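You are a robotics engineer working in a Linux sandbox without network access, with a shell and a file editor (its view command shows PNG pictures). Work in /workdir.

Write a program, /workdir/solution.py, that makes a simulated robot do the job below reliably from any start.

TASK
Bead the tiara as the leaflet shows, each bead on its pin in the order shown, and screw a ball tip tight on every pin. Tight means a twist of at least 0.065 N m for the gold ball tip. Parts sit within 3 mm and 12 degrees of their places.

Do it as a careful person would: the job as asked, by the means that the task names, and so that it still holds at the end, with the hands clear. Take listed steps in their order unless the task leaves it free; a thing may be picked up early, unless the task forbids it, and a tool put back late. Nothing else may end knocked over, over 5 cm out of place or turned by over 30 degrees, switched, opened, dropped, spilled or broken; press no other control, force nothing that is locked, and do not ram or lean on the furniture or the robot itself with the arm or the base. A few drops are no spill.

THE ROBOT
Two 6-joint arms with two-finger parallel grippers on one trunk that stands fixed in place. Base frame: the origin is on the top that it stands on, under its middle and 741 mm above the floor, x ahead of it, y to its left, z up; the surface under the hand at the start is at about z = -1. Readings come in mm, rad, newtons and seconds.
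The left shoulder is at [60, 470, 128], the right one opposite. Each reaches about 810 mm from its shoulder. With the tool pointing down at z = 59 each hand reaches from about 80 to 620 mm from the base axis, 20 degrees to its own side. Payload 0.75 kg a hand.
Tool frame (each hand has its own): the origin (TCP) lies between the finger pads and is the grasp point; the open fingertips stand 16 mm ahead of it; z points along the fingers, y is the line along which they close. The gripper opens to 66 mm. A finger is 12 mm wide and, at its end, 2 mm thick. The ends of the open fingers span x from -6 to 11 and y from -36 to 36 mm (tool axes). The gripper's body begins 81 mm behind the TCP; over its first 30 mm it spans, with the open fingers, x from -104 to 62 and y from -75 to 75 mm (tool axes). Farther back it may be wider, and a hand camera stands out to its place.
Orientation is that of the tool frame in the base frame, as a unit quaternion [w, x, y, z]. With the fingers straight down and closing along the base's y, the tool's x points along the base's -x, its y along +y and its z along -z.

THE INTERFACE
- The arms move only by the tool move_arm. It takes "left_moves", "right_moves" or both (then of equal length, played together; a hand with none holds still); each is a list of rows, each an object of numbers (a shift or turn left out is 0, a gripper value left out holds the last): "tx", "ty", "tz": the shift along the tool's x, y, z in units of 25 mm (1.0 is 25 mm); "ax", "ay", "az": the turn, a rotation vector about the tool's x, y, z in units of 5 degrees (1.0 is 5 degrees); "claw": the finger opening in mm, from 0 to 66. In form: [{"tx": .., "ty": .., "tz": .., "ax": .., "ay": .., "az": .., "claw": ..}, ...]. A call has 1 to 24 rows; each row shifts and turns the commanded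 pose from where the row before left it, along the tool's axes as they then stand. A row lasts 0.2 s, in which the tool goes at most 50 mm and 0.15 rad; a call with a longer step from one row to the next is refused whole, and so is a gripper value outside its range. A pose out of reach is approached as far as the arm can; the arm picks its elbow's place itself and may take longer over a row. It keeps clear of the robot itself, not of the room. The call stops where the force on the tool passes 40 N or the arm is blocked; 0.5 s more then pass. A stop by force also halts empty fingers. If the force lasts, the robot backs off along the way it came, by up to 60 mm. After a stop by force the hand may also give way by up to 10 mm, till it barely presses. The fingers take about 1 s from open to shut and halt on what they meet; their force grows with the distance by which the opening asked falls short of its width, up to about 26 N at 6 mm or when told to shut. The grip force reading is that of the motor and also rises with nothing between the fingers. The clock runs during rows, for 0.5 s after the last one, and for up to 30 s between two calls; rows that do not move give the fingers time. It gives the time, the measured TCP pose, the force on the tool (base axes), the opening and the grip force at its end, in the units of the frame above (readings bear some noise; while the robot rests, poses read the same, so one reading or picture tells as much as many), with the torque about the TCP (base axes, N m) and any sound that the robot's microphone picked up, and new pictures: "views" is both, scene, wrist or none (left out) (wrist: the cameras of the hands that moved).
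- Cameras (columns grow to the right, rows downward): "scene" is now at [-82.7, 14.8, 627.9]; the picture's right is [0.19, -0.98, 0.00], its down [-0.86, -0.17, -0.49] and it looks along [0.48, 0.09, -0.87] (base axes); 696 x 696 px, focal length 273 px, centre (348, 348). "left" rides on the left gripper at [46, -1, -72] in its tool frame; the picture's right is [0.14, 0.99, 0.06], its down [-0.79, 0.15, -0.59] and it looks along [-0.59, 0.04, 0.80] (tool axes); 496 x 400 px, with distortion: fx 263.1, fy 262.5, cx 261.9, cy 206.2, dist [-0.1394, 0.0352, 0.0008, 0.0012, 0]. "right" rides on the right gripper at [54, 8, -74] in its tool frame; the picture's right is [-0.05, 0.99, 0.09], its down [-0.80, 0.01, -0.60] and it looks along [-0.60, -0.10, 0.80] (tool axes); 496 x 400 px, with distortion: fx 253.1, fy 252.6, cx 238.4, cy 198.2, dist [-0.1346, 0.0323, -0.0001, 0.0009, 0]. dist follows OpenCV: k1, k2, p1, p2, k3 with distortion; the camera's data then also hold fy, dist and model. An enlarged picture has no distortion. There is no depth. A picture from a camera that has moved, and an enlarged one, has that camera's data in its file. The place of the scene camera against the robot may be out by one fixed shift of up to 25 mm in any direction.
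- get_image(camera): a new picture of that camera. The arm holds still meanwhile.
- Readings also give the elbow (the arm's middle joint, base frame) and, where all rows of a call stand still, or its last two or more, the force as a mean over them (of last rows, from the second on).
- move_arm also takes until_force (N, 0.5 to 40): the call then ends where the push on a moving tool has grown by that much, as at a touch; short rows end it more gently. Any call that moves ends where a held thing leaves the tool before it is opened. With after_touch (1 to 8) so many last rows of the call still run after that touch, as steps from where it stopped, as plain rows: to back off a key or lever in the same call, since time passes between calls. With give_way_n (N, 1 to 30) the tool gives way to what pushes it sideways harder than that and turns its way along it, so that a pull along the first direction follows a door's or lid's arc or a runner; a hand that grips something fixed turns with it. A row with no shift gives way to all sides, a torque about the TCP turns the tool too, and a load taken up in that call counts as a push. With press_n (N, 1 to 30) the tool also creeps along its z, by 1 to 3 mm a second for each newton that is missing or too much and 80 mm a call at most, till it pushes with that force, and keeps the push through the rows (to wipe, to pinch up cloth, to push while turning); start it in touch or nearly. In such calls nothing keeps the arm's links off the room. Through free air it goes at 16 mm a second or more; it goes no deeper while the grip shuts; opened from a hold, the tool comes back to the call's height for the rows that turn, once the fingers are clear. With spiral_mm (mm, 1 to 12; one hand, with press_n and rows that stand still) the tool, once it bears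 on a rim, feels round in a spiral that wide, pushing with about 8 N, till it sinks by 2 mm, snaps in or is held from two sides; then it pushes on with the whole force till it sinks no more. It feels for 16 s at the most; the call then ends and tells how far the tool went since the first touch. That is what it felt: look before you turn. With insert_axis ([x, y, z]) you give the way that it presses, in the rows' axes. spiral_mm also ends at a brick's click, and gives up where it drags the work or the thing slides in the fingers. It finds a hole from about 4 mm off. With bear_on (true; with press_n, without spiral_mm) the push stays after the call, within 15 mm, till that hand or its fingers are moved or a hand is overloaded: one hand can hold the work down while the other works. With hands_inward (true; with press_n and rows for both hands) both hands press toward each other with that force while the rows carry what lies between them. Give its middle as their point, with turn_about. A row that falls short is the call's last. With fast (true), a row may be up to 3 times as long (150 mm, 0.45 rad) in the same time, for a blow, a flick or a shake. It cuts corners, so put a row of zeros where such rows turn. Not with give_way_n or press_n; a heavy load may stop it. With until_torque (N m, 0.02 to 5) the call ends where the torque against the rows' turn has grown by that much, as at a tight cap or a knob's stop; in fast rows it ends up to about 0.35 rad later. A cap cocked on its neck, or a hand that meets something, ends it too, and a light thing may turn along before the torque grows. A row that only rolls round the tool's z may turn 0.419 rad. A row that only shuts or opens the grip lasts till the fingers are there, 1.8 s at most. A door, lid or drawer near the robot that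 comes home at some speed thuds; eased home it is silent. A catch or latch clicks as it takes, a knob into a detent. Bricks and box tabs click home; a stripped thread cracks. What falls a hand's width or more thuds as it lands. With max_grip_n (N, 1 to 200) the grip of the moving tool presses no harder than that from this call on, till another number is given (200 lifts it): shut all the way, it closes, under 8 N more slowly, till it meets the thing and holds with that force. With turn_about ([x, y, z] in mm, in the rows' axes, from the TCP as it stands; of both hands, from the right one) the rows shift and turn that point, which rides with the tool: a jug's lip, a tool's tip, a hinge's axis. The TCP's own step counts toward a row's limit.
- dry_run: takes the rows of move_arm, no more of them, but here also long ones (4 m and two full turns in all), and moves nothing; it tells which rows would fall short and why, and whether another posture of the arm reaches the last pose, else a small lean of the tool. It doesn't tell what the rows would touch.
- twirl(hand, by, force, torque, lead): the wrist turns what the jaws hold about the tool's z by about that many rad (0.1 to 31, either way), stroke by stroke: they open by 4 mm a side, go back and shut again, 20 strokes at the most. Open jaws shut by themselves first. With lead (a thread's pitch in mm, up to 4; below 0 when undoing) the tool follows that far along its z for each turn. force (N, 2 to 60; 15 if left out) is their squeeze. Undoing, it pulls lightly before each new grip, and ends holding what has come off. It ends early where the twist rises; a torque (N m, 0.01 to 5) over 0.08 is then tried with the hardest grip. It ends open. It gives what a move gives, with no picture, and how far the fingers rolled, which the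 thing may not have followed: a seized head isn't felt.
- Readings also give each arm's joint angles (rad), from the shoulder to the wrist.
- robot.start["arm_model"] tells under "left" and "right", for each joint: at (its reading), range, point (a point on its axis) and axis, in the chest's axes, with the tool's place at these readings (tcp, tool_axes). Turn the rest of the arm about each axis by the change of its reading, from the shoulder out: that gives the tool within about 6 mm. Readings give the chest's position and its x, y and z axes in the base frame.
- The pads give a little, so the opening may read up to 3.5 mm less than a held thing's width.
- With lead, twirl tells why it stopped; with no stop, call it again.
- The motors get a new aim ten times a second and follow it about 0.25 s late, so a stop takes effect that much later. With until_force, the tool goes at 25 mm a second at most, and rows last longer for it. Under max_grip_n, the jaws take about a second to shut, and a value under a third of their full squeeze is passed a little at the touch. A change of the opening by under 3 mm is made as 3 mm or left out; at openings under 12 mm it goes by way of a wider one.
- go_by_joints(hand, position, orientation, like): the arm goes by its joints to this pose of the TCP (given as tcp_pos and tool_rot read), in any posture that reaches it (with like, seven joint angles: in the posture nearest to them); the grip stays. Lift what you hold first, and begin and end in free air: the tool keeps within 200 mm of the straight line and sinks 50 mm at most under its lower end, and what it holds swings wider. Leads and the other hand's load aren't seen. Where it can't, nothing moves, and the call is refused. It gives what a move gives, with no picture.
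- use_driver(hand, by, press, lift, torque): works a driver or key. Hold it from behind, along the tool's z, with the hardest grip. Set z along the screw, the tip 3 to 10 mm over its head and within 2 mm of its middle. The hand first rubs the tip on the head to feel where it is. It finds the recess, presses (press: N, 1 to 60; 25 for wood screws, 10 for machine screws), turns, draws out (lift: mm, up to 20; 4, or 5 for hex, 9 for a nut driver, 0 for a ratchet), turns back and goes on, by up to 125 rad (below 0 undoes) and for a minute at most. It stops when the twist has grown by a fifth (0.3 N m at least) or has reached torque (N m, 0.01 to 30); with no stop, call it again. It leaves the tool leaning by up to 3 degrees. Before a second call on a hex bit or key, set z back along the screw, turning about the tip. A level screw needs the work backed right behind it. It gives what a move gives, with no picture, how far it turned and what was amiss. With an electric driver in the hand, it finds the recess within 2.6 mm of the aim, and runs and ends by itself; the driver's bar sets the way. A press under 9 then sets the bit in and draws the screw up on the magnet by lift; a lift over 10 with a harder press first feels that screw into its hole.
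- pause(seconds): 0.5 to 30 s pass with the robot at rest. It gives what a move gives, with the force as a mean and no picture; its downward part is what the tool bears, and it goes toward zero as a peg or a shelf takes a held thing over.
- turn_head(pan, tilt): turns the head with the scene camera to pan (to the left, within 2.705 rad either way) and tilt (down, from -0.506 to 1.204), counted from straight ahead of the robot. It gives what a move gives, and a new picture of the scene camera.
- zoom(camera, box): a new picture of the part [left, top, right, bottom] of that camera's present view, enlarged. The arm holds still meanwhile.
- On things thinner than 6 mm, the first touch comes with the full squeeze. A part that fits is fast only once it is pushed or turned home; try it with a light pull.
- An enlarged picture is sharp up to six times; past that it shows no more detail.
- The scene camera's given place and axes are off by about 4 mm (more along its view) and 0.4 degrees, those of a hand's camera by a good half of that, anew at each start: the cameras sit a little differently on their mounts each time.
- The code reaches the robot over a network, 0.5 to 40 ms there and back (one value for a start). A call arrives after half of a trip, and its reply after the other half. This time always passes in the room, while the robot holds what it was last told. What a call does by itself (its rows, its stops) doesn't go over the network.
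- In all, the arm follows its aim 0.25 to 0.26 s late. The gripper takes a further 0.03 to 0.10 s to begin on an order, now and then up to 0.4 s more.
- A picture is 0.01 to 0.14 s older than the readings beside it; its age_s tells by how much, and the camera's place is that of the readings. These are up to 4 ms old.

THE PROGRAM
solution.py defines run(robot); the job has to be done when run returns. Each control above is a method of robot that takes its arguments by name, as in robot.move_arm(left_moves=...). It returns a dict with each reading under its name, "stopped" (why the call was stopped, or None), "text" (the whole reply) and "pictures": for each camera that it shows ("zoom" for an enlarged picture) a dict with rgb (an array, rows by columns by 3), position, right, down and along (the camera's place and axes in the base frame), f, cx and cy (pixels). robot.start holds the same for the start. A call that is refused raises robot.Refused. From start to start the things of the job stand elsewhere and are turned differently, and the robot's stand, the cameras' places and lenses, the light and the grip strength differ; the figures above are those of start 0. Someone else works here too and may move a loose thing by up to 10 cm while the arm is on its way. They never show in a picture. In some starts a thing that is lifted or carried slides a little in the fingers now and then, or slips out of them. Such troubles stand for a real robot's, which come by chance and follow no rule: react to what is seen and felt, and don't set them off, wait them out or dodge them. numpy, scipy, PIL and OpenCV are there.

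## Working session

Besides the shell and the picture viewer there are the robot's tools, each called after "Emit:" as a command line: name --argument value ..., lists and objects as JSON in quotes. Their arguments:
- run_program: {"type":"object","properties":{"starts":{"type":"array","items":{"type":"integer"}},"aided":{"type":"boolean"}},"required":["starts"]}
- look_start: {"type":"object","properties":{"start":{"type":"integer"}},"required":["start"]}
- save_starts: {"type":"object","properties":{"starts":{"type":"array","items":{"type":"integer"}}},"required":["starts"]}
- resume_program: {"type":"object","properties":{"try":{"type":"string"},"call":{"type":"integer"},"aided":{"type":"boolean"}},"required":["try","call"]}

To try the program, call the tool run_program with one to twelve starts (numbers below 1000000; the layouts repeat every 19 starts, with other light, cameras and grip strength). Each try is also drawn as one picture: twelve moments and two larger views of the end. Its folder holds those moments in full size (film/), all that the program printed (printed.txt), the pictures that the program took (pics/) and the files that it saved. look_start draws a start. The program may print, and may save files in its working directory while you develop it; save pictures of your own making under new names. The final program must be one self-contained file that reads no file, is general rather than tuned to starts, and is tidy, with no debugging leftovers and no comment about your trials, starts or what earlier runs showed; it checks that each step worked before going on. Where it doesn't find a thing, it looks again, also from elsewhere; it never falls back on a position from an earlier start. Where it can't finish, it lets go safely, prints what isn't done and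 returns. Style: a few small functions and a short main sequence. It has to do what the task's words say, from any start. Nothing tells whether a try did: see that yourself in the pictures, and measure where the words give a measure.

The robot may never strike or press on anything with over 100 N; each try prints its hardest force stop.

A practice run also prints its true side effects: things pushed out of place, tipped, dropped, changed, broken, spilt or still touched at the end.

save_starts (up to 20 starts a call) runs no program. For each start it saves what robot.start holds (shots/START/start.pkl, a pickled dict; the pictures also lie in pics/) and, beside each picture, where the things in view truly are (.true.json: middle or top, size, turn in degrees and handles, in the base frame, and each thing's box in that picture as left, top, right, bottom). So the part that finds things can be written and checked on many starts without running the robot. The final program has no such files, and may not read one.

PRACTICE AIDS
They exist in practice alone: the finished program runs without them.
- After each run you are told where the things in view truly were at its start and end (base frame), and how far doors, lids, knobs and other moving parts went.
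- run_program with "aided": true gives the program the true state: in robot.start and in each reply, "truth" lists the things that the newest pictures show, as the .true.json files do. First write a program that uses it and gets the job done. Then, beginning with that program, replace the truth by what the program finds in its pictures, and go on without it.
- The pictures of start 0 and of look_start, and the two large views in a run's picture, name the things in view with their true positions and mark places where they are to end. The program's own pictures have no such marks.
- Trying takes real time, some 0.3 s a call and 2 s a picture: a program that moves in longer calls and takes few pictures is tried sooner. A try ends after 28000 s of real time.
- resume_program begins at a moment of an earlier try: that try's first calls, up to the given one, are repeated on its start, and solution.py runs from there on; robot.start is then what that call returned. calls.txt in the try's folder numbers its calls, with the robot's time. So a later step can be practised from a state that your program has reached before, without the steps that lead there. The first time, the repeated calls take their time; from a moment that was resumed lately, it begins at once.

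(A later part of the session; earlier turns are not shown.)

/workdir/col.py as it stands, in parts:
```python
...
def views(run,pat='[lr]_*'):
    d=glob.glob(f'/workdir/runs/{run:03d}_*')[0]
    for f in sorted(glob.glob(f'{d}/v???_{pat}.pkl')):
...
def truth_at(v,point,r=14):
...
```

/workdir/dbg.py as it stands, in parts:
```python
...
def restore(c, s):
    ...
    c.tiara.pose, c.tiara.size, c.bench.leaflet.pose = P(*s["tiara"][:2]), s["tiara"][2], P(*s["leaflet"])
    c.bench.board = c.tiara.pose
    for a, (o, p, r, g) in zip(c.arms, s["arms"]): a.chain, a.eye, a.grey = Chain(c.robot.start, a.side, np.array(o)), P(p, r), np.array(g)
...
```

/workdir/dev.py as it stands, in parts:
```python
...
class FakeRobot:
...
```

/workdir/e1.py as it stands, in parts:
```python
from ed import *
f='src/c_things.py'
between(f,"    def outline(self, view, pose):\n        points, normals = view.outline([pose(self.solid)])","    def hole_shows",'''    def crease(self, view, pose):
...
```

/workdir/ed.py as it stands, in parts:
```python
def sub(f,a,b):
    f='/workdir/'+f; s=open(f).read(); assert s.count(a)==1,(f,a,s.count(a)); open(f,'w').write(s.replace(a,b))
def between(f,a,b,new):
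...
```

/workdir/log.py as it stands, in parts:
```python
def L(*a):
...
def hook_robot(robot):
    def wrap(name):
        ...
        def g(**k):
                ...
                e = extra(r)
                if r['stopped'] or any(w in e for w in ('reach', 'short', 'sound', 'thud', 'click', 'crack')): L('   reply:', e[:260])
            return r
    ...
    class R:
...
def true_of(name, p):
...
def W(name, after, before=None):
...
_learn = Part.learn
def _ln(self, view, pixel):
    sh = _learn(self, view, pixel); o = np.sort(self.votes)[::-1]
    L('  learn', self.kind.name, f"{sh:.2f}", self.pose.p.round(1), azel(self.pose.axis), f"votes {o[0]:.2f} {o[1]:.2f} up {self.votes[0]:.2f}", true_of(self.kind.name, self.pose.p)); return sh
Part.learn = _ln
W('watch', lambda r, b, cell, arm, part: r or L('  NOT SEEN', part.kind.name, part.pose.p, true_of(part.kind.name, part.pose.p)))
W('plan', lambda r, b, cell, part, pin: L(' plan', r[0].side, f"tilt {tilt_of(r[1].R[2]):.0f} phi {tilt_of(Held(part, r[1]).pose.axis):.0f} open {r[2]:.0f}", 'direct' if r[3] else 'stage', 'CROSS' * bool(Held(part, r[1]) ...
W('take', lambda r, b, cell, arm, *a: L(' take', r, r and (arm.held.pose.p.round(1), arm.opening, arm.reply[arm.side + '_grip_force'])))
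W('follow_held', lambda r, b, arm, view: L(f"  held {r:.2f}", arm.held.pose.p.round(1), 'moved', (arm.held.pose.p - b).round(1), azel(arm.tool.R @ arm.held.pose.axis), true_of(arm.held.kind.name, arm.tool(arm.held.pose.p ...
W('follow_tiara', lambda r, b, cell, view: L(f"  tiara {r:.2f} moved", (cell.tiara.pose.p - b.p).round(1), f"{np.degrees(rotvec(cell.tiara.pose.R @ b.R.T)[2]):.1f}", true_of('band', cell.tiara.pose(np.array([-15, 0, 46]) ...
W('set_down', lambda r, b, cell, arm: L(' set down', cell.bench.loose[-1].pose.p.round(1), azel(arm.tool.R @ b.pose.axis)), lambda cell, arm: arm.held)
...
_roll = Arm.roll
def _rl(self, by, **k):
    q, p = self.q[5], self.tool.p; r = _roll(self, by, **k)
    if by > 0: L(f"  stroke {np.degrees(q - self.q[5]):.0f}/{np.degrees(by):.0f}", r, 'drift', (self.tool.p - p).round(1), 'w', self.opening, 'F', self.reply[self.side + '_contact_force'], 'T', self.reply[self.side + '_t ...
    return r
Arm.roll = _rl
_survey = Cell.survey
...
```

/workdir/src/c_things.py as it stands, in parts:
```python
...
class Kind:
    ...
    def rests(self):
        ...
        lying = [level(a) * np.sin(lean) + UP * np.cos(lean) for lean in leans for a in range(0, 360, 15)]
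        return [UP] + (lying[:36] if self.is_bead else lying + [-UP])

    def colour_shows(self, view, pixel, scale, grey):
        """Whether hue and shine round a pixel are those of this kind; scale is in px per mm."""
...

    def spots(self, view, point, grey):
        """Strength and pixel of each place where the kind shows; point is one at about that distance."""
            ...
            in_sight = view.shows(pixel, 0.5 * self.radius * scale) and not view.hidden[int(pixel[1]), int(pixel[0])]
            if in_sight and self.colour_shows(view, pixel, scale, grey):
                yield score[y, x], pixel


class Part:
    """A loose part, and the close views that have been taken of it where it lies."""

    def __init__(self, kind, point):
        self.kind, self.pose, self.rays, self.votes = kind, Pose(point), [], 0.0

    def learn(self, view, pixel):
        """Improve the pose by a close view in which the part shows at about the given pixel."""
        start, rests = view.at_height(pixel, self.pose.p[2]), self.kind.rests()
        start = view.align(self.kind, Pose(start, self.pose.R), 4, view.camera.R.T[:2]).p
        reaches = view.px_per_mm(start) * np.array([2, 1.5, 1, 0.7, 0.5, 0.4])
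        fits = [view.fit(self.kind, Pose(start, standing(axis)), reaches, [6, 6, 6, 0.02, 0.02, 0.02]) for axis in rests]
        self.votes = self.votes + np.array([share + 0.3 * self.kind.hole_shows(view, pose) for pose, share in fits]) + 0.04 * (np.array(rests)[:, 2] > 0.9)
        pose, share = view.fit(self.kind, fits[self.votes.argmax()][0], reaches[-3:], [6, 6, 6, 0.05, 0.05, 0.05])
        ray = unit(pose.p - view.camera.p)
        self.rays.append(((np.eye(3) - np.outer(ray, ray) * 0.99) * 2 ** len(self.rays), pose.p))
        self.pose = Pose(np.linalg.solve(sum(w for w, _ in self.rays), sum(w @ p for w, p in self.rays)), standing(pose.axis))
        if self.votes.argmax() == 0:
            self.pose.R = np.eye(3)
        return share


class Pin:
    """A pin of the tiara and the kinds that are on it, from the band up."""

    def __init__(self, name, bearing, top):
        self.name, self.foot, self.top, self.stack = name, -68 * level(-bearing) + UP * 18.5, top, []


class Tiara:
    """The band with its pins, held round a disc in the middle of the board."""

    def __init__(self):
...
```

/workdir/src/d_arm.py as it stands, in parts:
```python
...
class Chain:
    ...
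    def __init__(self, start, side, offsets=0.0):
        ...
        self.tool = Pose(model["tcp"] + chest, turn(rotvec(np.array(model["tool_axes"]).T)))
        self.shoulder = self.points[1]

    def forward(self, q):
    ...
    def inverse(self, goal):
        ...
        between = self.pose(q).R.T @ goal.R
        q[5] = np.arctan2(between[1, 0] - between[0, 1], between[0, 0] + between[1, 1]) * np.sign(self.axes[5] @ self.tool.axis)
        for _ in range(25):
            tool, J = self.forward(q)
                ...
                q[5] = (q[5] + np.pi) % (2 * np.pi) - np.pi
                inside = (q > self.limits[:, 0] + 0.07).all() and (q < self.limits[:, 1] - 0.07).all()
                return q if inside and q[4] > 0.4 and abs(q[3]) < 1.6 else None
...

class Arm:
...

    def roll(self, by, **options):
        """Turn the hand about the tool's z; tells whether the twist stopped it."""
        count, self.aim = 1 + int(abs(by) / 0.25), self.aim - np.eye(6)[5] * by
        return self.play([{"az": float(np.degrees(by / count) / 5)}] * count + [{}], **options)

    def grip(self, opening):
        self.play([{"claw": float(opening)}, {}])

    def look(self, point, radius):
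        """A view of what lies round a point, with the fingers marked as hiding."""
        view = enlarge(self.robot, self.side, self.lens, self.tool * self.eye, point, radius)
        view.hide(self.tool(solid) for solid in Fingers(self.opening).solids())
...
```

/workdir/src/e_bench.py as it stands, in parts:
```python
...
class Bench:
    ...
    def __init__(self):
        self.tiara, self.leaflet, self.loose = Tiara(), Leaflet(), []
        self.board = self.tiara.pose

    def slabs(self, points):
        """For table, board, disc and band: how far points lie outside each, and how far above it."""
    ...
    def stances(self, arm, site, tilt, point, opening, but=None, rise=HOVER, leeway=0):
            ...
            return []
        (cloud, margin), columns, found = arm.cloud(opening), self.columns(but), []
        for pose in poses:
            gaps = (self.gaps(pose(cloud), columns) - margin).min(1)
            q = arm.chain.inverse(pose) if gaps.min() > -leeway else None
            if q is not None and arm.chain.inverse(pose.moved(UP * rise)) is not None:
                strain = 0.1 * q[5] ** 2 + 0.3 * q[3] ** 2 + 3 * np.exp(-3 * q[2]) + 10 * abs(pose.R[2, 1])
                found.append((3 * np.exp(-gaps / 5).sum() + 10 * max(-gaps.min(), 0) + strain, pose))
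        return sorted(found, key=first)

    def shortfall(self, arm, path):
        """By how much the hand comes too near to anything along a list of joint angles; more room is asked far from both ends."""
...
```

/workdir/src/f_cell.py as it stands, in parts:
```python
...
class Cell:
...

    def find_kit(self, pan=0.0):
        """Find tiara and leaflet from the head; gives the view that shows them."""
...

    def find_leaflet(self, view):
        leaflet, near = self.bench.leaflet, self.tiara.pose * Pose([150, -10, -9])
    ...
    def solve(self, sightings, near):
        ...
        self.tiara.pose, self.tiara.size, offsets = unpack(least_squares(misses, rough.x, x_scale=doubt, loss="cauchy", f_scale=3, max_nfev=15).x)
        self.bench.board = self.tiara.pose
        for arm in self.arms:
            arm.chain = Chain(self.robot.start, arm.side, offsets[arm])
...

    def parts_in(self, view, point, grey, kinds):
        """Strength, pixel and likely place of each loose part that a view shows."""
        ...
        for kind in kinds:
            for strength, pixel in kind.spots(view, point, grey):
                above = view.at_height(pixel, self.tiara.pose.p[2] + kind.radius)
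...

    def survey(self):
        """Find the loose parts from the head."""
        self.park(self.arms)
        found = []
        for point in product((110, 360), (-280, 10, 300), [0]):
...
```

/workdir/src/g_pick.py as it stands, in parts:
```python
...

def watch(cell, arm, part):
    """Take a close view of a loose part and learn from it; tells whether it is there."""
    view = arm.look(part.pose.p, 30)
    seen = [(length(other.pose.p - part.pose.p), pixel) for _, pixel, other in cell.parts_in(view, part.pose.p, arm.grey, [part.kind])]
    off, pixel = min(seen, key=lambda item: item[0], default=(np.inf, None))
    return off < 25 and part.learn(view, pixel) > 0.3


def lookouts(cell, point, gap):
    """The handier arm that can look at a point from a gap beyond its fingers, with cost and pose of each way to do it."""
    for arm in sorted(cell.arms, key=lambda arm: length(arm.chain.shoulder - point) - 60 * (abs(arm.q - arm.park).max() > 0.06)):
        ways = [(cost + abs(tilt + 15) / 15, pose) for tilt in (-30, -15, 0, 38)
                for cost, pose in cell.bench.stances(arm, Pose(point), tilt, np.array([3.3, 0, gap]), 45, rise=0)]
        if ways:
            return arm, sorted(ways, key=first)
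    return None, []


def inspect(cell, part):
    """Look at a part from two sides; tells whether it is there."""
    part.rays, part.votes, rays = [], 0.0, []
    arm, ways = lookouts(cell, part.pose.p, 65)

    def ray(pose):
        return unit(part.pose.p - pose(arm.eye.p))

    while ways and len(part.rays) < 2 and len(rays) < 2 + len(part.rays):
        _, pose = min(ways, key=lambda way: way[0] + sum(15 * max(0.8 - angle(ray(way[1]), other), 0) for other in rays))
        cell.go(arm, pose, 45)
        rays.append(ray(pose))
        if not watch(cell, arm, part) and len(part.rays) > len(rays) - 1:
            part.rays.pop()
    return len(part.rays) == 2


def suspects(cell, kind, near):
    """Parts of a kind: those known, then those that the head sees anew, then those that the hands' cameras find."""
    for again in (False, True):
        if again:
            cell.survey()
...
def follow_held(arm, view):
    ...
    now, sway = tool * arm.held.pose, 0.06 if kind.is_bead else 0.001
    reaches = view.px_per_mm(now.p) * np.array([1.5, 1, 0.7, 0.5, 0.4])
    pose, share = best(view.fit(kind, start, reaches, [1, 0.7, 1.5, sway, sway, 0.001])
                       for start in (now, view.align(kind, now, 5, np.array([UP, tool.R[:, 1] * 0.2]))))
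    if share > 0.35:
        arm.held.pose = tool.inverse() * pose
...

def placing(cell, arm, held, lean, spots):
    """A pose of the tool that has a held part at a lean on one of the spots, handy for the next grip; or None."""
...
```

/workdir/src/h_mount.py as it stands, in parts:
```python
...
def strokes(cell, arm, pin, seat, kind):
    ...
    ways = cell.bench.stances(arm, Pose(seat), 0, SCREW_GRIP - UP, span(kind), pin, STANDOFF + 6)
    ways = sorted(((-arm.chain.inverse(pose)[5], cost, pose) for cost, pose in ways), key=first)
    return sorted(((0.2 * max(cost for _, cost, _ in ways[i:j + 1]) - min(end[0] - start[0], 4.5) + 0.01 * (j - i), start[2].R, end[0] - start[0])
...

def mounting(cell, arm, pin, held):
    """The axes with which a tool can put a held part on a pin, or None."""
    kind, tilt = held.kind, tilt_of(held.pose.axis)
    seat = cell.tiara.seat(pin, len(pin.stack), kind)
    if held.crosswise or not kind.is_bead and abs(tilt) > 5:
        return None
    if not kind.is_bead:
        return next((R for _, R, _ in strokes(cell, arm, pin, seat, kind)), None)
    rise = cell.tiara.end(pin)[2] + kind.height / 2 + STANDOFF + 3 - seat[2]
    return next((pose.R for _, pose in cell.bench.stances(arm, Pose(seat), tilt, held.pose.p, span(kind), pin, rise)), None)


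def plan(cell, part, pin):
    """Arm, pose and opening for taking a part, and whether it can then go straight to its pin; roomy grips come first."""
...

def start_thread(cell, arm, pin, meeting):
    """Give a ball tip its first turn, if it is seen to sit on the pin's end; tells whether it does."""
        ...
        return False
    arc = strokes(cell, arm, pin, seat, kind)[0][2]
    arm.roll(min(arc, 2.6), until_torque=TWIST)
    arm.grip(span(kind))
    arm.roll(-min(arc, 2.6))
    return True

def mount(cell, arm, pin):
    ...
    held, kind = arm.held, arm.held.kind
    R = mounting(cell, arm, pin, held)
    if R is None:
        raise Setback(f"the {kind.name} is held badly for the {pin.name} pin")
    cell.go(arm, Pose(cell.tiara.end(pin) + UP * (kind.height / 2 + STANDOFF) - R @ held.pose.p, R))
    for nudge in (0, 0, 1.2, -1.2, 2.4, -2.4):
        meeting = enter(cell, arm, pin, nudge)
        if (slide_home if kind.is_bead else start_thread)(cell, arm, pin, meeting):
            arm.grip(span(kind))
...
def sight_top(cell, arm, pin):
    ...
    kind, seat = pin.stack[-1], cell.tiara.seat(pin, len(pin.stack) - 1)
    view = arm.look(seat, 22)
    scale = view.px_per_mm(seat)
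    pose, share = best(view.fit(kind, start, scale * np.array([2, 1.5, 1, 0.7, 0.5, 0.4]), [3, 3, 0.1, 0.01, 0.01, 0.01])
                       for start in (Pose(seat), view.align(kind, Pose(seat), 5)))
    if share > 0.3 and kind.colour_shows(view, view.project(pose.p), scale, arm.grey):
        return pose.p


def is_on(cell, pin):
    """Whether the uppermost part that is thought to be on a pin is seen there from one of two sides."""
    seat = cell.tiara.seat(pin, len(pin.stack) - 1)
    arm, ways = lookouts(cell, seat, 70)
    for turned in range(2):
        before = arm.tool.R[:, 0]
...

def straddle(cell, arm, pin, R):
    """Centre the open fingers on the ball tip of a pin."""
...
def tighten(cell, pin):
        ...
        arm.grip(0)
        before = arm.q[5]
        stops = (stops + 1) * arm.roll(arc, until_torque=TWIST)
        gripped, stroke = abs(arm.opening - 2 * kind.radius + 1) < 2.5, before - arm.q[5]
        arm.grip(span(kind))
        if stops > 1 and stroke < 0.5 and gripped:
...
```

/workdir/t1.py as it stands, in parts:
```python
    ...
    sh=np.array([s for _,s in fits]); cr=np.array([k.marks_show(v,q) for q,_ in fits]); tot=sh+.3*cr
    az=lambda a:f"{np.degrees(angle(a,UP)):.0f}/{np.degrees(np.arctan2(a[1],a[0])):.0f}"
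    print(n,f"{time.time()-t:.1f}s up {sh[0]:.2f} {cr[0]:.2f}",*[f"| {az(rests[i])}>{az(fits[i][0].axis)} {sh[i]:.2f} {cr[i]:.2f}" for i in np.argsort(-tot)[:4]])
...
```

```bash
cd /workdir && mkdir -p old/scripts && mv an?.py cal_*.py e[0-9]*.py t[2-9].py t1?.py x?.py xlib.py fit2.pkl old/scripts/ && cat > e3.py <<'EOF'
from ed import *
f='src/c_things.py'
between(f,"    def colour_shows(","    def spots(",'''    def colour_shows(self, view, pixel, scale, grey, expected):
        """Whether the colour round a pixel is this kind's; where it is expected, it may be paled by reflections."""
        rings = np.multiply.outer([0, 0.15, 0.3, 0.45, 0.6, 0.7], lathe([(1, 0)], 16)[:, :2])
        colours = view.sample(view.log, pixel + rings * self.radius * scale)
        body, own, white = colours[3:].reshape(-1, 3), self.looks[:2], self.name == "white bead"
        seen = hue(body) - grey
        if expected:
            return length(seen) < 0.38 if white else unit(seen) @ unit(own) > 0.75 and 0.25 < length(seen) / length(own) < 1.45
        looks = np.r_[seen, 0.4 * (colours[:5, :, 2].max() - np.median(body[:, 2]))]
        nearest = min(KINDS, key=lambda name: length(looks - KINDS[name][2]))
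        bright = not white or np.median(body) > np.median(view.log[::8, ::8].max(2)) - 0.1
        return nearest == self.name and bright and length(looks - self.looks) < 0.15 + 0.35 * length(self.looks)

''')
sub(f,"def spots(self, view, point, grey):","def spots(self, view, point, grey, expected):")
sub(f,"self.colour_shows(view, pixel, scale, grey):","self.colour_shows(view, pixel, scale, grey, expected):")
between(f,"class Part:","class Pin:",'''class Part:
    """A loose part, and the close views that have been taken of it where it lies."""

    def __init__(self, kind, point):
        self.kind, self.pose, self.sightings, self.sure = kind, Pose(point), [], False

    def learn(self, view, pixel):
        """Improve the pose by a close view in which the part shows at about a pixel; tells whether its shape is there."""
        kind, rests = self.kind, self.kind.rests()
        start = view.align(kind, Pose(view.at_height(pixel, self.pose.p[2]), self.pose.R), 4, view.camera.R.T[:2]).p
        fits = [kind.fit(view, Pose(start, standing(axis)), [6, 6, 6], 0.05) for axis in rests]
        if best(fits)[1] < 0.3:
            return False
        self.sightings.append((view, fits, [share + 0.3 * kind.marks_show(view, pose) for pose, share in fits] + 0.04 * (rests[:, 2] > 0.9)))
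        votes = sum(votes for _, _, votes in self.sightings)
        rest = votes.argmax()
        alike = abs(rests @ rests[rest]) if kind.is_bead else rests @ rests[rest]
        self.sure = len(self.sightings) > 1 and votes[rest] > votes[alike < 0.8].max() + 0.15
        self.intersect([(view, kind.fit(view, fits[rest][0], [6, 6, 6], 0.2 if rest else 0.01)[0]) for view, fits, _ in self.sightings])
        if rest == 0:
            self.pose.R = np.eye(3)
        return True

    def intersect(self, seen):
        """Take the pose that agrees best with those seen in some views; later views count more."""
        rays = [unit(pose.p - view.camera.p) for view, pose in seen]
        weights = [(np.eye(3) - 0.99 * np.outer(ray, ray)) * 2 ** i for i, ray in enumerate(rays)]
        middle = np.linalg.solve(sum(weights), sum(weight @ pose.p for weight, (_, pose) in zip(weights, seen)))
        self.pose = Pose(middle, standing(unit(sum(pose.axis for _, pose in seen))))


''')
sub(f,"        return [UP] + (lying[:36] if self.is_bead else lying + [-UP])\n",'''        return np.array([UP] + (lying[:36] if self.is_bead else lying + [-UP]))

    def fit(self, view, pose, doubt, sway):
        """Fit a pose that may be out by so many mm along its axes, and by sway rad."""
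        return view.fit(self, pose, view.px_per_mm(pose.p) * np.array([2, 1.5, 1, 0.7, 0.5, 0.4]), [*doubt, sway, sway, 0.001])
''')

f='src/d_arm.py'
sub(f,"        self.shoulder = self.points[1]\n","        self.shoulder, self.sense = self.points[1], np.sign(self.axes[5] @ self.tool.axis)\n")
sub(f," * np.sign(self.axes[5] @ self.tool.axis)\n        for"," * self.sense\n        for")
sub(f,"(q > self.limits[:, 0] + 0.07).all() and (q < self.limits[:, 1] - 0.07).all()","(q > self.limits[:, 0] + 0.13).all() and (q < self.limits[:, 1] - 0.13).all()")
between(f,"    def roll(self","    def look(",'''    def roll(self, by, **options):
        """Turn the hand about the tool's z; tells how far it got and whether the twist stopped it."""
        count, before = 1 + int(abs(by) / 0.28), self.q[5]
        self.aim = self.aim + np.eye(6)[5] * by * self.chain.sense
        stopped = self.play([{"az": float(np.degrees(by / count) / 5)}] * count, **options)
        return (self.q[5] - before) * self.chain.sense, stopped

    def grip(self, opening):
        self.play([{"claw": float(opening)}])

''')

f='src/e_bench.py'
sub(f,'''        self.board = self.tiara.pose

''','''        self.kit = self.tiara.pose

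    @property
    def board(self):
        """The board lies as the kit was found, and slides along with the tiara."""
        return Pose([*self.tiara.pose.p[:2], self.kit.p[2]], self.kit.R)

''')
between(f,"        (cloud, margin), columns, found = arm.cloud(opening), self.columns(but), []","        return sorted(found, key=first)",'''        (cloud, margin), columns, found = arm.cloud(opening), self.columns(but), []
        sight = np.linspace(point, arm.eye.p, 16)[1:]
        for pose in poses:
            gaps = (self.gaps(pose(cloud), columns) - margin).min(1)
            q = arm.chain.inverse(pose) if gaps.min() > -leeway else None
            if q is not None and arm.chain.inverse(pose.moved(UP * rise)) is not None:
                strain = 0.1 * q[5] ** 2 + 0.3 * q[3] ** 2 + 3 * np.exp(-3 * q[2]) + 10 * abs(pose.R[2, 1])
                hidden = max(6 - self.gaps(pose(sight), columns).min(), 0)
                found.append((3 * np.exp(-gaps / 5).sum() + 10 * max(-gaps.min(), 0) + strain + hidden, pose))
''')

f='src/f_cell.py'
between(f,"    def find_kit(","    def find_leaflet(",'''    def find_kit(self):
        """Find tiara and leaflet from the head; gives the view that shows them."""
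        for pan in (0.0, 0.4, -0.4):
            self.lens = self.robot.turn_head(pan=pan, tilt=1.1)["pictures"]["scene"]
            self.head = camera_of(self.lens)
            view, tiara = self.overlook([400, 300 * pan, 60], 380), self.tiara
            starts = [view.align(tiara, Pose([290, 300 * pan, z]), 180) for z in (-40, 5, 50)]
            pose, share = best(view.fit(tiara, view.align(tiara, start.moved(0, UP * yaw), 12), [4, 4, 3, 2, 2], [20, 20, 20, 0.005, 0.005, 0.05])
                               for start in starts for yaw in (-0.2, -0.1, 0, 0.1, 0.2))
            if share > 0.55:
                self.grey = tiara.grey(view, pose)
                self.bench.kit = tiara.pose = Pose(view.at_height(view.project(pose.p), 5), pose.R)
                self.find_leaflet(view)
                return view
        raise Setback("the tiara is not seen")

''')
sub(f,"        self.bench.board = self.tiara.pose\n        for arm","        self.bench.kit = self.tiara.pose\n        for arm")
sub(f,"def parts_in(self, view, point, grey, kinds):","def parts_in(self, view, point, grey, kinds, expected=False):")
sub(f,"kind.spots(view, point, grey):","kind.spots(view, point, grey, expected):")
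sub(f,'''    def survey(self):
        """Find the loose parts from the head."""
        self.park(self.arms)
''','''    def check_tiara(self):
        """See from the head whether the tiara has been moved, and follow it if so."""
        tiara, view = self.tiara, self.overlook(self.tiara.pose.p, 200)
        starts = [tiara.pose] + [view.align(tiara, tiara.pose.moved(0, UP * yaw), 120) for yaw in (-0.3, -0.15, 0, 0.15, 0.3)]
        pose, share = best(view.fit(tiara, view.align(tiara, start, 8), [4, 4, 3, 2, 2], [20, 20, 0.1, 0.002, 0.002, 0.1]) for start in starts)
        if share > 0.55 and length(pose.p - tiara.pose.p) > 5:
            self.bench.kit = tiara.pose = pose

    def survey(self):
        """Find the loose parts from the head."""
        self.park(self.arms)
        self.check_tiara()
''')

f='src/g_pick.py'
between(f,"def watch(","def suspects(",'''def watch(cell, arm, part):
    """Take a close view of a loose part and learn from it; tells whether it is there."""
    view, at = arm.look(part.pose.p, 30), part.pose.p
    seen = [(length(other.pose.p - at), pixel) for _, pixel, other in cell.parts_in(view, at, arm.grey, [part.kind], expected=True)]
    return any(off < 25 and part.learn(view, pixel) for off, pixel in sorted(seen, key=first))


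def lookouts(cell, point, gap, subject=None):
    """The handier arm that can look at a point from a gap beyond its fingers, with cost and pose of each way to do it."""
    for arm in sorted(cell.arms, key=lambda arm: length(arm.chain.shoulder - point) - 60 * (abs(arm.q - arm.park).max() > 0.06)):
        ways = [(cost + abs(tilt + 15) / 15, pose) for tilt in (-30, -15, 0, 38)
                for cost, pose in cell.bench.stances(arm, Pose(point), tilt, np.array([3.3, 0, gap]), 45, subject, rise=0)]
        if ways:
            return arm, sorted(ways, key=first)
    return None, []


def circle(cell, point, subject, count):
    """Take a hand to so many lookouts on different sides of a point, one after the other."""
    (arm, ways), rays = lookouts(cell, point, 68, subject), []
    ways = [(cost, pose, unit(point - pose(arm.eye.p))) for cost, pose in ways]
    for _ in range(min(count, len(ways))):
        _, pose, ray = min(ways, key=lambda way: way[0] + sum(15 * max(0.8 - angle(way[2], other), 0) for other in rays))
        rays.append(ray)
        cell.go(arm, pose, 45)
        yield arm


def inspect(cell, part):
    """Look at a part from several sides, till it is clear how it lies; tells whether it is there."""
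    part.sightings, part.sure, misses = [], False, 0
    for arm in circle(cell, part.pose.p, part, 5):
        misses += not watch(cell, arm, part)
        if part.sure or misses > 1 + len(part.sightings):
            break
    return len(part.sightings) > 1


''')
sub(f,'''    reaches = view.px_per_mm(now.p) * np.array([1.5, 1, 0.7, 0.5, 0.4])
    pose, share = best(view.fit(kind, start, reaches, [1, 0.7, 1.5, sway, sway, 0.001])
                       for start in (now, view.align(kind, now, 5, np.array([UP, tool.R[:, 1] * 0.2]))))
''','''    pose, share = best(kind.fit(view, start, [1, 0.7, 1.5], sway) for start in (now, view.align(kind, now, 5, np.array([UP, tool.R[:, 1] * 0.2]))))
''')
between(f,"def placing(",None,'''def headroom(held, R):
    """How high the middle of a held part is when it, or a fingertip before it, comes to the floor."""
    return UP * max(held.kind.depth(R @ held.pose.axis), 1 - ((Fingers.END - held.pose.p) @ R[2]).min())


def placing(cell, arm, held, lean, spots, handy=True):
    """A pose of the tool that has a held part at a lean on one of the spots, handy for the next grip; or None."""
    if held.crosswise and lean is not None:
        return None
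    tilt = held.tilt_as_taken if lean is None else tilt_of(held.pose.axis) - np.sign(held.pose.axis[0]) * lean
    middle = headroom(held, pointing_down(0, tilt))
    for spot in spots:
        for _, pose in cell.bench.stances(arm, Pose(spot + middle), tilt, held.pose.p, 2 * held.kind.reach + 9, held):
            lying = Part(held.kind, spot + middle)
            lying.pose.R = standing(pose.R @ held.pose.axis)
            if lean is not None or not handy or lying.pose.axis[2] < -0.7 or any(holds(cell, lying, (0, 54, -54, 66, -66))):
                return pose


def set_down(cell, arm):
    """Set the held part down where both hands can reach it, upright if that can be done."""
    part, spots = arm.held, cell.bench.clearings(cell.arms, None)
    poses = (placing(cell, arm, part, lean, spots, handy) for handy in (True, False) for lean in LEANS)
    pose = next(filter(None, poses), None)
    if pose is None:
        raise Setback(f"there is no place to set the {part.kind.name} down")
    cell.go(arm, pose.moved(UP * HOVER))
    follow_held(arm, arm.look(arm.tool(part.pose.p), 25))
    middle = pose(part.pose.p)
    pose = pose.moved(cell.bench.floor(middle) + headroom(part, pose.R) - middle)
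    arm.glide(pose.moved(UP * 7))
    arm.glide(pose, touching=True)
    arm.grip(arm.opening + 10)
    arm.held = None
    cell.bench.loose.append(Part(part.kind, arm.tool(part.pose.p)))
    arm.rise(HOVER)
''')

f='src/h_mount.py'
sub(f,"((-arm.chain.inverse(pose)[5], cost, pose)","((arm.chain.inverse(pose)[5] * arm.chain.sense, cost, pose)")
sub(f,'''    arc = strokes(cell, arm, pin, seat, kind)[0][2]
    arm.roll(min(arc, 2.6), until_torque=TWIST)
    arm.grip(span(kind))
    arm.roll(-min(arc, 2.6))
''','''    stroke, _ = arm.roll(min(arc, 2.6), until_torque=TWIST)
    arm.grip(span(kind))
    arm.roll(-stroke)
''')
sub(f,"def start_thread(cell, arm, pin, meeting):","def start_thread(cell, arm, pin, arc):")
between(f,"def mounting(","def plan(",'''def mounting(cell, arm, pin, held):
    """The axes with which a tool can put a held part on a pin, and the angle that it is free to roll from there; or None."""
    kind, tilt = held.kind, tilt_of(held.pose.axis)
    seat = cell.tiara.seat(pin, len(pin.stack), kind)
    if held.crosswise or not kind.is_bead and abs(tilt) > 5:
        return None
    if not kind.is_bead:
        return next(((R, arc) for _, R, arc in strokes(cell, arm, pin, seat, kind)), None)
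    rise = cell.tiara.end(pin)[2] + kind.height / 2 + STANDOFF + 3 - seat[2]
    return next(((pose.R, 0) for _, pose in cell.bench.stances(arm, Pose(seat), tilt, held.pose.p, span(kind), pin, rise)), None)


''')
sub(f,'''    R = mounting(cell, arm, pin, held)
    if R is None:
        raise Setback(f"the {kind.name} is held badly for the {pin.name} pin")
''','''    R, arc = mounting(cell, arm, pin, held) or (None, None)
    if R is None:
        raise Setback(f"the {kind.name} is held badly for the {pin.name} pin")
''')
sub(f,"(0, 0, 1.2, -1.2, 2.4, -2.4)","(0, 0, 1.3, -1.3)")
sub(f,"if (slide_home if kind.is_bead else start_thread)(cell, arm, pin, meeting):","if slide_home(cell, arm, pin, meeting) if kind.is_bead else start_thread(cell, arm, pin, arc):")
between(f,"    view = arm.look(seat, 22)","def straddle(",'''    view = arm.look(seat, 22)
    pose, share = best(kind.fit(view, start, [3, 3, 0.1], 0.01) for start in (Pose(seat), view.align(kind, Pose(seat), 5)))
    if share > 0.3 and kind.colour_shows(view, view.project(pose.p), view.px_per_mm(seat), arm.grey, expected=True):
        return pose.p


def is_on(cell, pin):
    """Whether the uppermost part that is thought to be on a pin is seen there from one of two sides."""
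    seat = cell.tiara.seat(pin, len(pin.stack) - 1)
    return any(sight_top(cell, arm, pin) is not None for arm in circle(cell, seat, pin, 2))


''')
sub(f,'''        before = arm.q[5]
        stops = (stops + 1) * arm.roll(arc, until_torque=TWIST)
        gripped, stroke = abs(arm.opening - 2 * kind.radius + 1) < 2.5, before - arm.q[5]
''','''        stroke, stopped = arm.roll(arc, until_torque=TWIST)
        gripped, stops = abs(arm.opening - 2 * kind.radius + 1) < 2.5, (stops + 1) * stopped
''')

sub('dbg.py',"c.bench.board = c.tiara.pose","c.bench.kit = c.tiara.pose")
between('log.py',"def _ln(self","W('watch'",'''def _ln(self, view, pixel):
    r = _learn(self, view, pixel)
    if r:
        votes = sum(v for _, _, v in self.sightings); rests = self.kind.rests(); al = rests @ rests[votes.argmax()]; al = abs(al) if self.kind.is_bead else al
        L('  learn', self.kind.name[:4], f"{best(self.sightings[-1][1])[1]:.2f}", self.pose.p.round(1), azel(self.pose.axis), f"lead {votes.max() - votes[al < .8].max():.2f}", true_of(self.kind.name, self.pose.p))
    else: L('  NO FIT', f"{FIT[0]:.2f}")
    return r
Part.learn = _ln
''')
between('log.py',"def _rl(self","Arm.roll = _rl",'''def _rl(self, by, **k):
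    p = self.tool.p; r = _roll(self, by, **k)
    if by > 0: L(f"  stroke {np.degrees(r[0]):.0f}/{np.degrees(by):.0f}", 'STOP' * r[1], 'drift', (self.tool.p - p).round(1), 'w', self.opening, 'F', self.reply[self.side + '_contact_force'], 'T', self.reply[self.side + '_torque'][2])
    return r
''')
sub('log.py',"if r['stopped'] or any(","if r['stopped'] and 'torque grew' not in r['stopped'] or any(")
EOF
python3 e3.py && ./b.sh dbg.py log.py && cat sim.py
```

```text
1474 solution.py
from data import *
import dev, io, contextlib
G=dev.__dict__
def kname(n): return {'gold ball tip':'ball tip'}.get(n, ' '.join(n.split()[-2:]))
def world(n):
    T,V,tr,shift,sh=setup(n)
    if not any('band' in t['name'] for t in tr):
        d=[np.array(t['centre'])-T.pose(np.array(p)*T.size) for t in tr for k,p in (('yellow',[-41,-236,6.5]),('green',[-101,236,8])) if k in t['name']]
        if d:
            d=np.mean(d,0)*[1,1,0]; T.pose=T.pose.moved(d); V['mid'].camera=V['mid'].camera.moved(d)
        else: print('no fix for',n)
    r=FakeRobot(f'/workdir/shots/{n}/start.pkl'); c=Cell(r)
    c.tiara.pose,c.tiara.size=T.pose,T.size; c.bench.board=T.pose; c.kinds={k:Kind(k,T.size) for k in KINDS}
    c.find_leaflet(V['mid']); parts=[]
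    for t in tr:
        k=kname(t['name'])
        if k in KINDS:
            p=Part(c.kinds[k],t['centre']); R=np.array(t['axes']).T if 'axes' in t else None
            tilt=np.radians(t.get('tilt',0) or 0); az=t['yaw']
            ax=R[:,2] if R is not None else level(az-90)*np.sin(tilt)+UP*np.cos(tilt)
            if p.kind.is_bead and ax[2]<0: ax=-ax
            if ax[2]<.99: p.pose.R=standing(ax)
            dz=p.pose.p[2]-p.kind.depth(ax)-T.pose.p[2]; p.pose.p[2]=T.pose.p[2]+min((0,-11.5*T.size,12*T.size),key=lambda z:abs(z-dz))+p.kind.depth(ax); parts.append(p)
    c.bench.loose=parts
    for a in c.arms: a.q=a.aim=a.park
    return c
LOG=[]
def f_follow(s,path,speed=200,opening=None,touching=False):
    s.q=s.aim=path[-1]
    if opening is not None: s.opening=opening
def f_grip(s,o): s.opening=o if o else CUR[0].radius*2-1
def f_roll(s,by,**k): s.q=s.q-np.eye(6)[5]*by; return False
CUR=[None]
Arm.follow=f_follow; Arm.grip=f_grip; Arm.roll=f_roll; Arm.look=lambda *a:None
def f_watch(c,a,p): p.rays.append(0); CUR[0]=p.kind; return True
G['watch']=f_watch; G['follow_held']=lambda *a:1; G['follow_tiara']=lambda *a:1; G['sight_top']=lambda c,a,pin:c.tiara.seat(pin,len(pin.stack)-1)
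Cell.survey=lambda s:None
def f_start(c,a,pin,m): return True
G['start_thread']=f_start
def f_tighten(c,pin):
    k,seat=pin.stack[-1],c.tiara.seat(pin,len(pin.stack)-1); a=min(c.arms,key=lambda a:length(a.tool.p-seat)); LOG.append(f"arc{np.degrees(G['strokes'](c,a,pin,seat,k)[0][2]):.0f}")
G['tighten']=f_tighten
_take=G['take']
def f_take(c,a,p,pose,o):
    (cl,m)=a.cloud(o); gap=(c.bench.gaps(pose(cl),c.bench.columns(p))-m).min(1); gap=np.sort(gap)[:2]; gap=gap[0] if gap[0]<0 else gap[1]
    r=_take(c,a,p,pose,o); LOG.append(f"{a.side[0].upper()}{'X' if a.held.crosswise else ''}{tilt_of(a.held.pose.axis):.0f}({gap:.0f}{'n' if o<2*p.kind.radius+8 else ''})"); return r
G['take']=f_take
_sd=G['set_down']
def f_sd(c,a):
    h=a.held; hp=h.pose; _rise=a.rise; ax=[]
    def rise(x): ax.append((a.tool*hp).axis); _rise(x)
    a.rise=rise; _sd(c,a); p=c.bench.loose[-1]; del a.rise; lean=np.degrees(angle(ax[0],UP)); LOG.append(f"down[{p.pose.p[0]:.0f},{p.pose.p[1]:.0f},{p.pose.p[2]-c.tiara.pose.p[2]:.0f};{lean:.0f}]")
    if lean>25: p.pose.R=standing(ax[0])
G['set_down']=f_sd
_sf=Bench.route
def f_route(s,arm,goal):
    p=_sf(s,arm,goal); sf=s.shortfall(arm,[arm.q]+p)
    if sf>0 or len(p)>3: LOG.append(f'<sf{sf:.0f},{len(p)}>')
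    return p
Bench.route=f_route
if __name__=='__main__':
  for n in map(int,sys.argv[1:]):
    c=world(n); t0=time.time(); print('== layout',n,c.tiara.pose.p,round(c.tiara.size,2),len(c.bench.loose),len(c.bench.clearings(c.arms,None)))
    out=[]
    for name,k in STEPS:
        pin=next(p for p in c.tiara.pins if p.name==name); LOG.clear(); t1=time.time()
        try:
            G['put_on'](c,pin,c.kinds[k])
            if k=='ball tip':
                f_tighten(c,pin)
                for a in c.arms: withdraw(c,a)
        except Setback as e:
            LOG.append('!!!!! '+str(e))
            for a in c.arms: a.held=None; a.q=a.park
        out.append(f"{k[:4]}:{' '.join(LOG)}"+(f" {time.time()-t1:.0f}s" if time.time()-t1>8 else ''))
    print(' | '.join(out)); print('time',round(time.time()-t0),flush=True)
```

```bash
cd /workdir && cat > rp.py <<'EOF'
# replay watch / sight_top views of a run through the present code
from col import *
run=int(sys.argv[1]); lo,hi=(int(x) for x in sys.argv[2:4]) if len(sys.argv)>2 else (0,9999); d=glob.glob(f'/workdir/runs/{run:03d}_*')[0]
c=Cell(FakeRobot(d+'/start.pkl')); part=None; out=[]
azel=lambda a:f"{np.degrees(angle(a,UP)):.0f}/{np.degrees(np.arctan2(a[1],a[0])):.0f}"
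for v in views(run):
    p=v.pic
    if p['caller'] not in('watch','sight_top') or not lo<=int(v.name[1:4])<=hi: continue
    T=p['tiara']; c.tiara.pose=c.bench.kit=Pose(T[0],T[1]); c.tiara.size=T[2]; K={n:Kind(n,T[2]) for n in KINDS}
    for pin,s in zip(c.tiara.pins,T[3]): pin.stack=[K[n] for n in s]
    arm=c.arms[p['side']=='right']; arm.grey=p['grey']; arm.look=lambda *a:v
    if p['caller']=='sight_top':
        pin=min(c.tiara.pins,key=lambda q:length((c.tiara.end(q)-p['point'])[:2])); r=sight_top(c,arm,pin)
        if r is None: print('\n',v.name,pin.stack[-1].name,'NOT ON',end='')
        continue
    t=truth_at(v,p['point'],25)
    if not t: continue
    if part is None or part.kind.name!=kname(t['name']) or length(part.pose.p-p['point'])>25 or len(part.sightings)>3: part=Part(K[kname(t['name'])],p['point']); print('\n',v.name[:4],part.kind.name,t.get('tilt'),t['yaw']-90,end=': ')
    ok=watch(c,arm,part); print(f"{azel(part.pose.axis)} {best(part.sightings[-1][1])[1]:.2f}{'!'*part.sure}" if ok else 'MISS',(np.subtract(t['centre'],part.pose.p)).round(0),end=' | ')
EOF
python3 rp.py 23 &
cd /workdir && python3 - <<'EOF'
from ed import *
sub('sim.py',"c.bench.board=T.pose","c.bench.kit=T.pose")
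sub('sim.py',"s.q=s.q-np.eye(6)[5]*by; return False","s.q=s.q+np.eye(6)[5]*by*s.chain.sense; return by,False")
sub('sim.py',"p.rays.append(0);","p.sightings.append(0); p.sure=len(p.sightings)>1;")
EOF
python3 sim.py 2 18 > /tmp/s1.txt 2>&1; wait; echo; cat /tmp/s1.txt
```

```text
 v026 purple bead 0 -264.0: 0/0 0.64 [ 1. -2. -1.] | 
== layout 2 [244.91 -11.68  11.  ] 1.0 16 35
purp:<sf-15,4> L0(5) | blue:L66(13) down[250,-20,23;16] R-0(16) | red :L-12(12) | red :R-6(1) | blue:R54(12) | whit:<sf-8,4> <sf-5,4> L-6(17) <sf-1,4> | whit:<sf-6,4> <sf-6,4> L0(13) | whit:L0(23) | red :R-0(2) | blue:<sf2,3> L54(1) | ball:L0(13) arc75 | ball:R0(5) arc75 | ball:R84(-1n) down[250,-20,19;83] R42(11) down[250,-20,20;0] L0(13) arc270 | ball:L-0(10) arc270 | ball:<sf-1,4> R12(-1n) down[250,-20,20;0] L0(13) arc270
time 37
== layout 18 [236.94  53.49   3.  ] 0.95 17 30
purp:R0(14) | blue:L-60(4) | red :L0(12) | red :R-0(14) | blue:L-60(7) <sf-4,4> | whit:L0(10) | whit:L-0(10) | whit:L-0(11) | red :L-0(12) | blue:L-54(4) | ball:<sf-5,4> L66(6) <sf-1,4> down[210,60,20;16] L24(13) down[230,60,19;0] L0(13) arc60 12s | ball:R-0(12) arc75 | ball:R0(12) arc270 | ball:L-0(7) arc270 | ball:R0(9) arc270
time 37Traceback (most recent call last):
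  File "/workdir/rp.py", line 19, in <module>
    ok=watch(c,arm,part); print(f"{azel(part.pose.axis)} {best(part.sightings[-1][1])[1]:.2f}{'!'*part.sure}" if ok else 'MISS',(np.subtract(t['centre'],part.pose.p)).round(0),end=' | ')
                                                                                              ~~~^~~~~~~~~~
TypeError: can't multiply sequence by non-int of type 'numpy.bool'
```

```bash
cd /workdir && sed -i "s/'!'\*part.sure/'!'*int(part.sure)/" rp.py && python3 rp.py 23
```

```text
 v026 purple bead 0 -264.0: 0/0 0.64 [ 1. -2. -1.] | 0/0 0.64! [ 1. -1. -1.] | 0/0 0.62! [ 2. -1. -1.] | 0/0 0.70! [ 2. -2.  1.] | 
 v039 blue bead 90 -47.0: 78/-46 0.69 [ 1. -3.  0.] | 89/135 0.77! [ 2. -4. -1.] | 90/135 0.74! [ 2. -4. -1.] | 
 v043 blue bead 0 -38.0: 0/0 0.80 [ 2. -3. -1.] | 0/0 0.76! [ 2. -3. -0.] | 0/0 0.67! [ 2. -3. -0.] | 
 v048 red bead 0 25.0: 0/0 0.72 [ 2. -4. -1.] | 0/0 0.66! [ 2. -3. -0.] | 0/0 0.70! [ 2. -3. -0.] | 
 v053 red bead 0 68.0: 0/0 0.78 [ 0. -2. -2.] | 0/0 0.67! [-2. -3.  1.] | 0/0 0.57! [-2. -2.  0.] | 0/0 0.64! [-2. -2.  0.] | 
 v059 blue bead 90 -89.0: 76/98 0.50 [-1. -5.  3.] | 90/92 0.77! [-0. -4.  1.] | 90/92 0.81! [-0. -3.  1.] | 
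 v072 white bead 0 -217.0: 0/0 0.87 [ 3. -4. -2.] | 0/0 0.88! [ 2. -2.  1.] | 0/0 0.93! [ 2. -2.  1.] | 0/0 0.81! [ 2. -2.  1.] | 
 v085 white bead 0 63.0: 0/0 0.85 [ 4. -5. -5.] | 0/0 0.89! [ 3. -3. -1.] | 0/0 0.83! [ 3. -3. -2.] | 
 v098 white bead 0 46.0: 0/0 0.82 [ 5. -4. -5.] | 0/0 0.89! [ 3. -3. -1.] | 0/0 0.84! [ 3. -3. -1.] | 
 v103 red bead 0 -86.0: 0/0 0.71 [ 0.  1. -4.] | 0/0 0.71! [ 0. -1. -0.] | 0/0 0.68! [ 0. -1. -1.] | 
 v116 blue bead 90 -117.0: 90/63 0.49 [ 3. -3.  0.] | 90/63 0.68! [ 2. -2.  1.] | 88/64 0.69! [ 2. -2.  1.] | 88/64 0.59! [ 2. -2.  1.] | 
 v126 blue bead 90 -117.0: 89/63 0.73 [ 2. -2. -2.] | 87/65 0.60! [ 3. -2.  0.] | 88/64 0.69! [ 3. -2.  0.] | 
 v135_l_sight_top blue bead NOT ON
 v136_l_sight_top blue bead NOT ON89/64 0.87! [ 2. -2.  0.] | 
 v138 blue bead 90 -117.0: 88/165 0.42 [0. 2. 2.] | 71/70 0.60 [ 4.  0. -1.] | 90/65 0.69! [ 3. -2.  1.] | 89/65 0.59! [ 3. -1.  1.] | 
 v148 blue bead 90 -117.0: MISS [ 3. -2.  0.] | 
 v155_l_sight_top blue bead NOT ON
 v156_l_sight_top blue bead NOT ONMISS [ 3. -2.  0.] | 71/-109 0.41 [ 2. -2.  1.] | 75/-114 0.48! [ 2. -2.  1.] | 90/66 0.74! [ 3. -1. -0.] | 89/66 0.62! [ 3. -1.  0.] | 
 v168 blue bead 90 -117.0: MISS [ 4. -2. -0.] | 
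 v175_l_sight_top blue bead NOT ON
 v176_l_sight_top blue bead NOT ON91/63 0.52 [ 3. -3.  0.] | 90/63 0.66! [ 2. -2.  1.] | 90/64 0.45! [ 2. -2.  1.] | 
 v190 ball tip 0 -158.0: 0/0 0.81 [ 1. -2.  1.] | 0/0 0.81! [ 2. -3. -1.] | 0/0 0.81! [ 2. -3. -1.] | 
 v208 ball tip 0 -58.0: 0/0 0.83 [-1. -5.  2.] | 0/0 0.77! [ 0. -3.  0.] | 0/0 0.84! [-0. -3. -0.] | 
 v226 ball tip 83 7.0: 0/0 0.32 [  8.   0. -10.] | 0/0 0.31! [ 1. -5.  2.] | 0/0 0.58! [ 1. -5.  2.] | 0/0 0.60! [ 2. -5.  2.] | 
```

```bash
cd /workdir && cat > t2.py <<'EOF'
from col import *
azel=lambda a:f"{np.degrees(angle(a,UP)):.0f}/{np.degrees(np.arctan2(a[1],a[0])):.0f}"
for v in views(23,'?_watch'):
    n=int(v.name[1:4]); p=v.pic
    if n not in (39,59,116,118,125,128,137,138,145,148,157,158,165,168,177,179,226,227,228,229): continue
    k=Kind('ball tip' if n>200 else 'blue bead',p['tiara'][2]); sp=list(k.spots(v,p['point'],p['grey'],True)); rests=k.rests()
    print(n,[(round(float(s),2),px.round().tolist()) for s,px in sp][:2],end=' ')
    if not sp: print(); continue
    px=min(sp,key=lambda s:length(s[1]-v.project(p['point'])))[1]; s0=v.at_height(px,p['point'][2]); sc=v.px_per_mm(s0); plane=v.camera.R.T[:2]
    def rep(tag,fits,t):
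        tot=np.array([s+.3*k.marks_show(v,q) for q,s in fits]); i=tot.argmax(); print(f"| {tag} {azel(rests[i])} {fits[i][1]:.2f} {tot[i]:.2f} up {tot[0]:.2f} {time.time()-t:.1f}s",end=' '); return fits[i][0]
    t=time.time(); s1=v.align(k,Pose(s0),4,plane).p; b=rep('A',[k.fit(v,Pose(s1,standing(a)),[6]*3,.05) for a in rests],t)
    t=time.time(); b=rep('B',[v.fit(k,Pose(s0,standing(a)),sc*np.array([4,3,2,1.5,1,.7,.5,.4]),[6,6,6,.05,.05,.001]) for a in rests],t)
    t=time.time(); b=rep('C',[k.fit(v,v.align(k,Pose(s0,standing(a)),6,plane),[6]*3,.05) for a in rests],t)
    print(v.project(b.p).round())
EOF
python3 t2.py
```

```text
39 [(0.8, [245.0, 194.0])] | A 70/-45 0.69 0.69 up 0.23 0.2s | B 70/-45 0.70 0.70 up 0.23 0.3s | C 70/-45 0.69 0.69 up 0.23 2.6s [244. 196.]
59 [(0.57, [250.0, 231.0])] | A 70/105 0.50 0.50 up 0.08 0.2s | B 90/90 0.70 0.60 up 0.06 0.3s | C 90/90 0.69 0.59 up 0.08 2.5s [240. 219.]
116 [(0.67, [232.0, 200.0])] | A 90/60 0.41 0.41 up 0.07 0.2s | B 90/60 0.87 0.87 up 0.07 0.3s | C 90/60 0.87 0.87 up 0.07 2.5s [242. 203.]
118 [(0.39, [241.0, 185.0])] | A 70/60 0.67 0.67 up 0.23 0.2s | B 70/60 0.67 0.67 up 0.22 0.3s | C 70/60 0.67 0.67 up 0.24 2.6s [247. 209.]
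125 [(0.66, [244.0, 195.0])] | A 70/75 0.41 0.41 up 0.04 0.2s | B 90/60 0.58 0.47 up 0.00 0.3s | C 70/75 0.59 0.59 up 0.05 2.6s [238. 195.]
128 [(0.59, [258.0, 202.0])] | A 70/-15 0.24 0.24 up 0.13 0.2s | B 90/60 0.69 0.69 up 0.15 0.3s | C 90/60 0.68 0.68 up 0.13 2.6s [250. 204.]
137 [(0.63, [230.0, 199.0])] | A 90/60 0.55 0.55 up 0.02 0.2s | B 90/60 0.87 0.87 up 0.03 0.3s | C 90/60 0.87 0.87 up 0.18 2.6s [241. 204.]
138 [(0.55, [275.0, 212.0])] | A 70/-105 0.37 0.37 up 0.20 0.2s | B 70/-105 0.58 0.58 up 0.18 0.2s | C 70/-105 0.58 0.58 up 0.20 2.4s [256. 202.]
145 [(0.65, [246.0, 196.0])] | A 70/75 0.29 0.29 up 0.06 0.2s | B 70/75 0.40 0.40 up -0.03 0.2s | C 70/75 0.62 0.62 up 0.06 2.7s [239. 195.]
148 [(0.56, [258.0, 202.0])] | A 90/90 0.29 0.29 up 0.19 0.2s | B 90/60 0.72 0.72 up -0.00 0.3s | C 90/60 0.72 0.72 up 0.19 2.5s [252. 206.]
157 [(0.66, [231.0, 199.0])] | A 90/45 0.29 0.29 up 0.00 0.2s | B 90/60 0.88 0.88 up 0.00 0.3s | C 90/60 0.89 0.89 up 0.14 2.5s [241. 203.]
158 [(0.56, [261.0, 217.0])] | A 70/-105 0.36 0.36 up 0.23 0.2s | B 70/-105 0.54 0.54 up 0.22 0.2s | C 70/-105 0.54 0.54 up 0.23 2.5s [243. 208.]
165 [(0.63, [240.0, 196.0])] | A 70/75 0.30 0.30 up 0.06 0.2s | B 70/75 0.60 0.60 up 0.03 0.3s | C 70/75 0.61 0.61 up 0.06 2.5s [238. 196.]
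168 [(0.58, [256.0, 207.0])] | A 90/90 0.29 0.29 up 0.22 0.2s | B 90/60 0.69 0.69 up -0.02 0.2s | C 90/60 0.68 0.68 up 0.22 2.5s [252. 210.]
177 [(0.66, [232.0, 200.0])] | A 90/60 0.42 0.42 up 0.03 0.2s | B 90/60 0.89 0.89 up 0.03 0.3s | C 90/60 0.89 0.89 up 0.02 2.5s [241. 204.]
179 [(0.55, [250.0, 188.0])] | A 70/-120 0.38 0.43 up 0.13 0.2s | B 70/-135 0.31 0.46 up 0.15 0.3s | C 70/-135 0.32 0.46 up 0.12 2.6s [241. 200.]
226 [(0.45, [218.0, 188.0])] | A 0/0 0.32 0.35 up 0.35 0.3s | B 106/165 0.34 0.36 up 0.35 0.4s | C 83/45 0.27 0.36 up 0.35 3.4s [212. 194.]
227 [(0.44, [296.0, 146.0])] | A 83/0 0.24 0.29 up 0.24 0.3s | B 83/165 0.27 0.32 up 0.24 0.4s | C 83/165 0.27 0.31 up 0.24 3.6s [303. 163.]
228 [(0.47, [268.0, 89.0]), (0.21, [410.0, 95.0])] | A 106/120 0.14 0.22 up 0.08 0.3s | B 106/120 0.14 0.23 up 0.09 0.4s | C 106/-15 0.21 0.24 up 0.11 3.4s [147. 192.]
229 [(0.47, [248.0, 198.0])] | A 83/0 0.60 0.60 up 0.49 0.3s | B 83/0 0.60 0.60 up 0.49 0.4s | C 83/0 0.60 0.60 up 0.49 3.3s [253. 199.]
```

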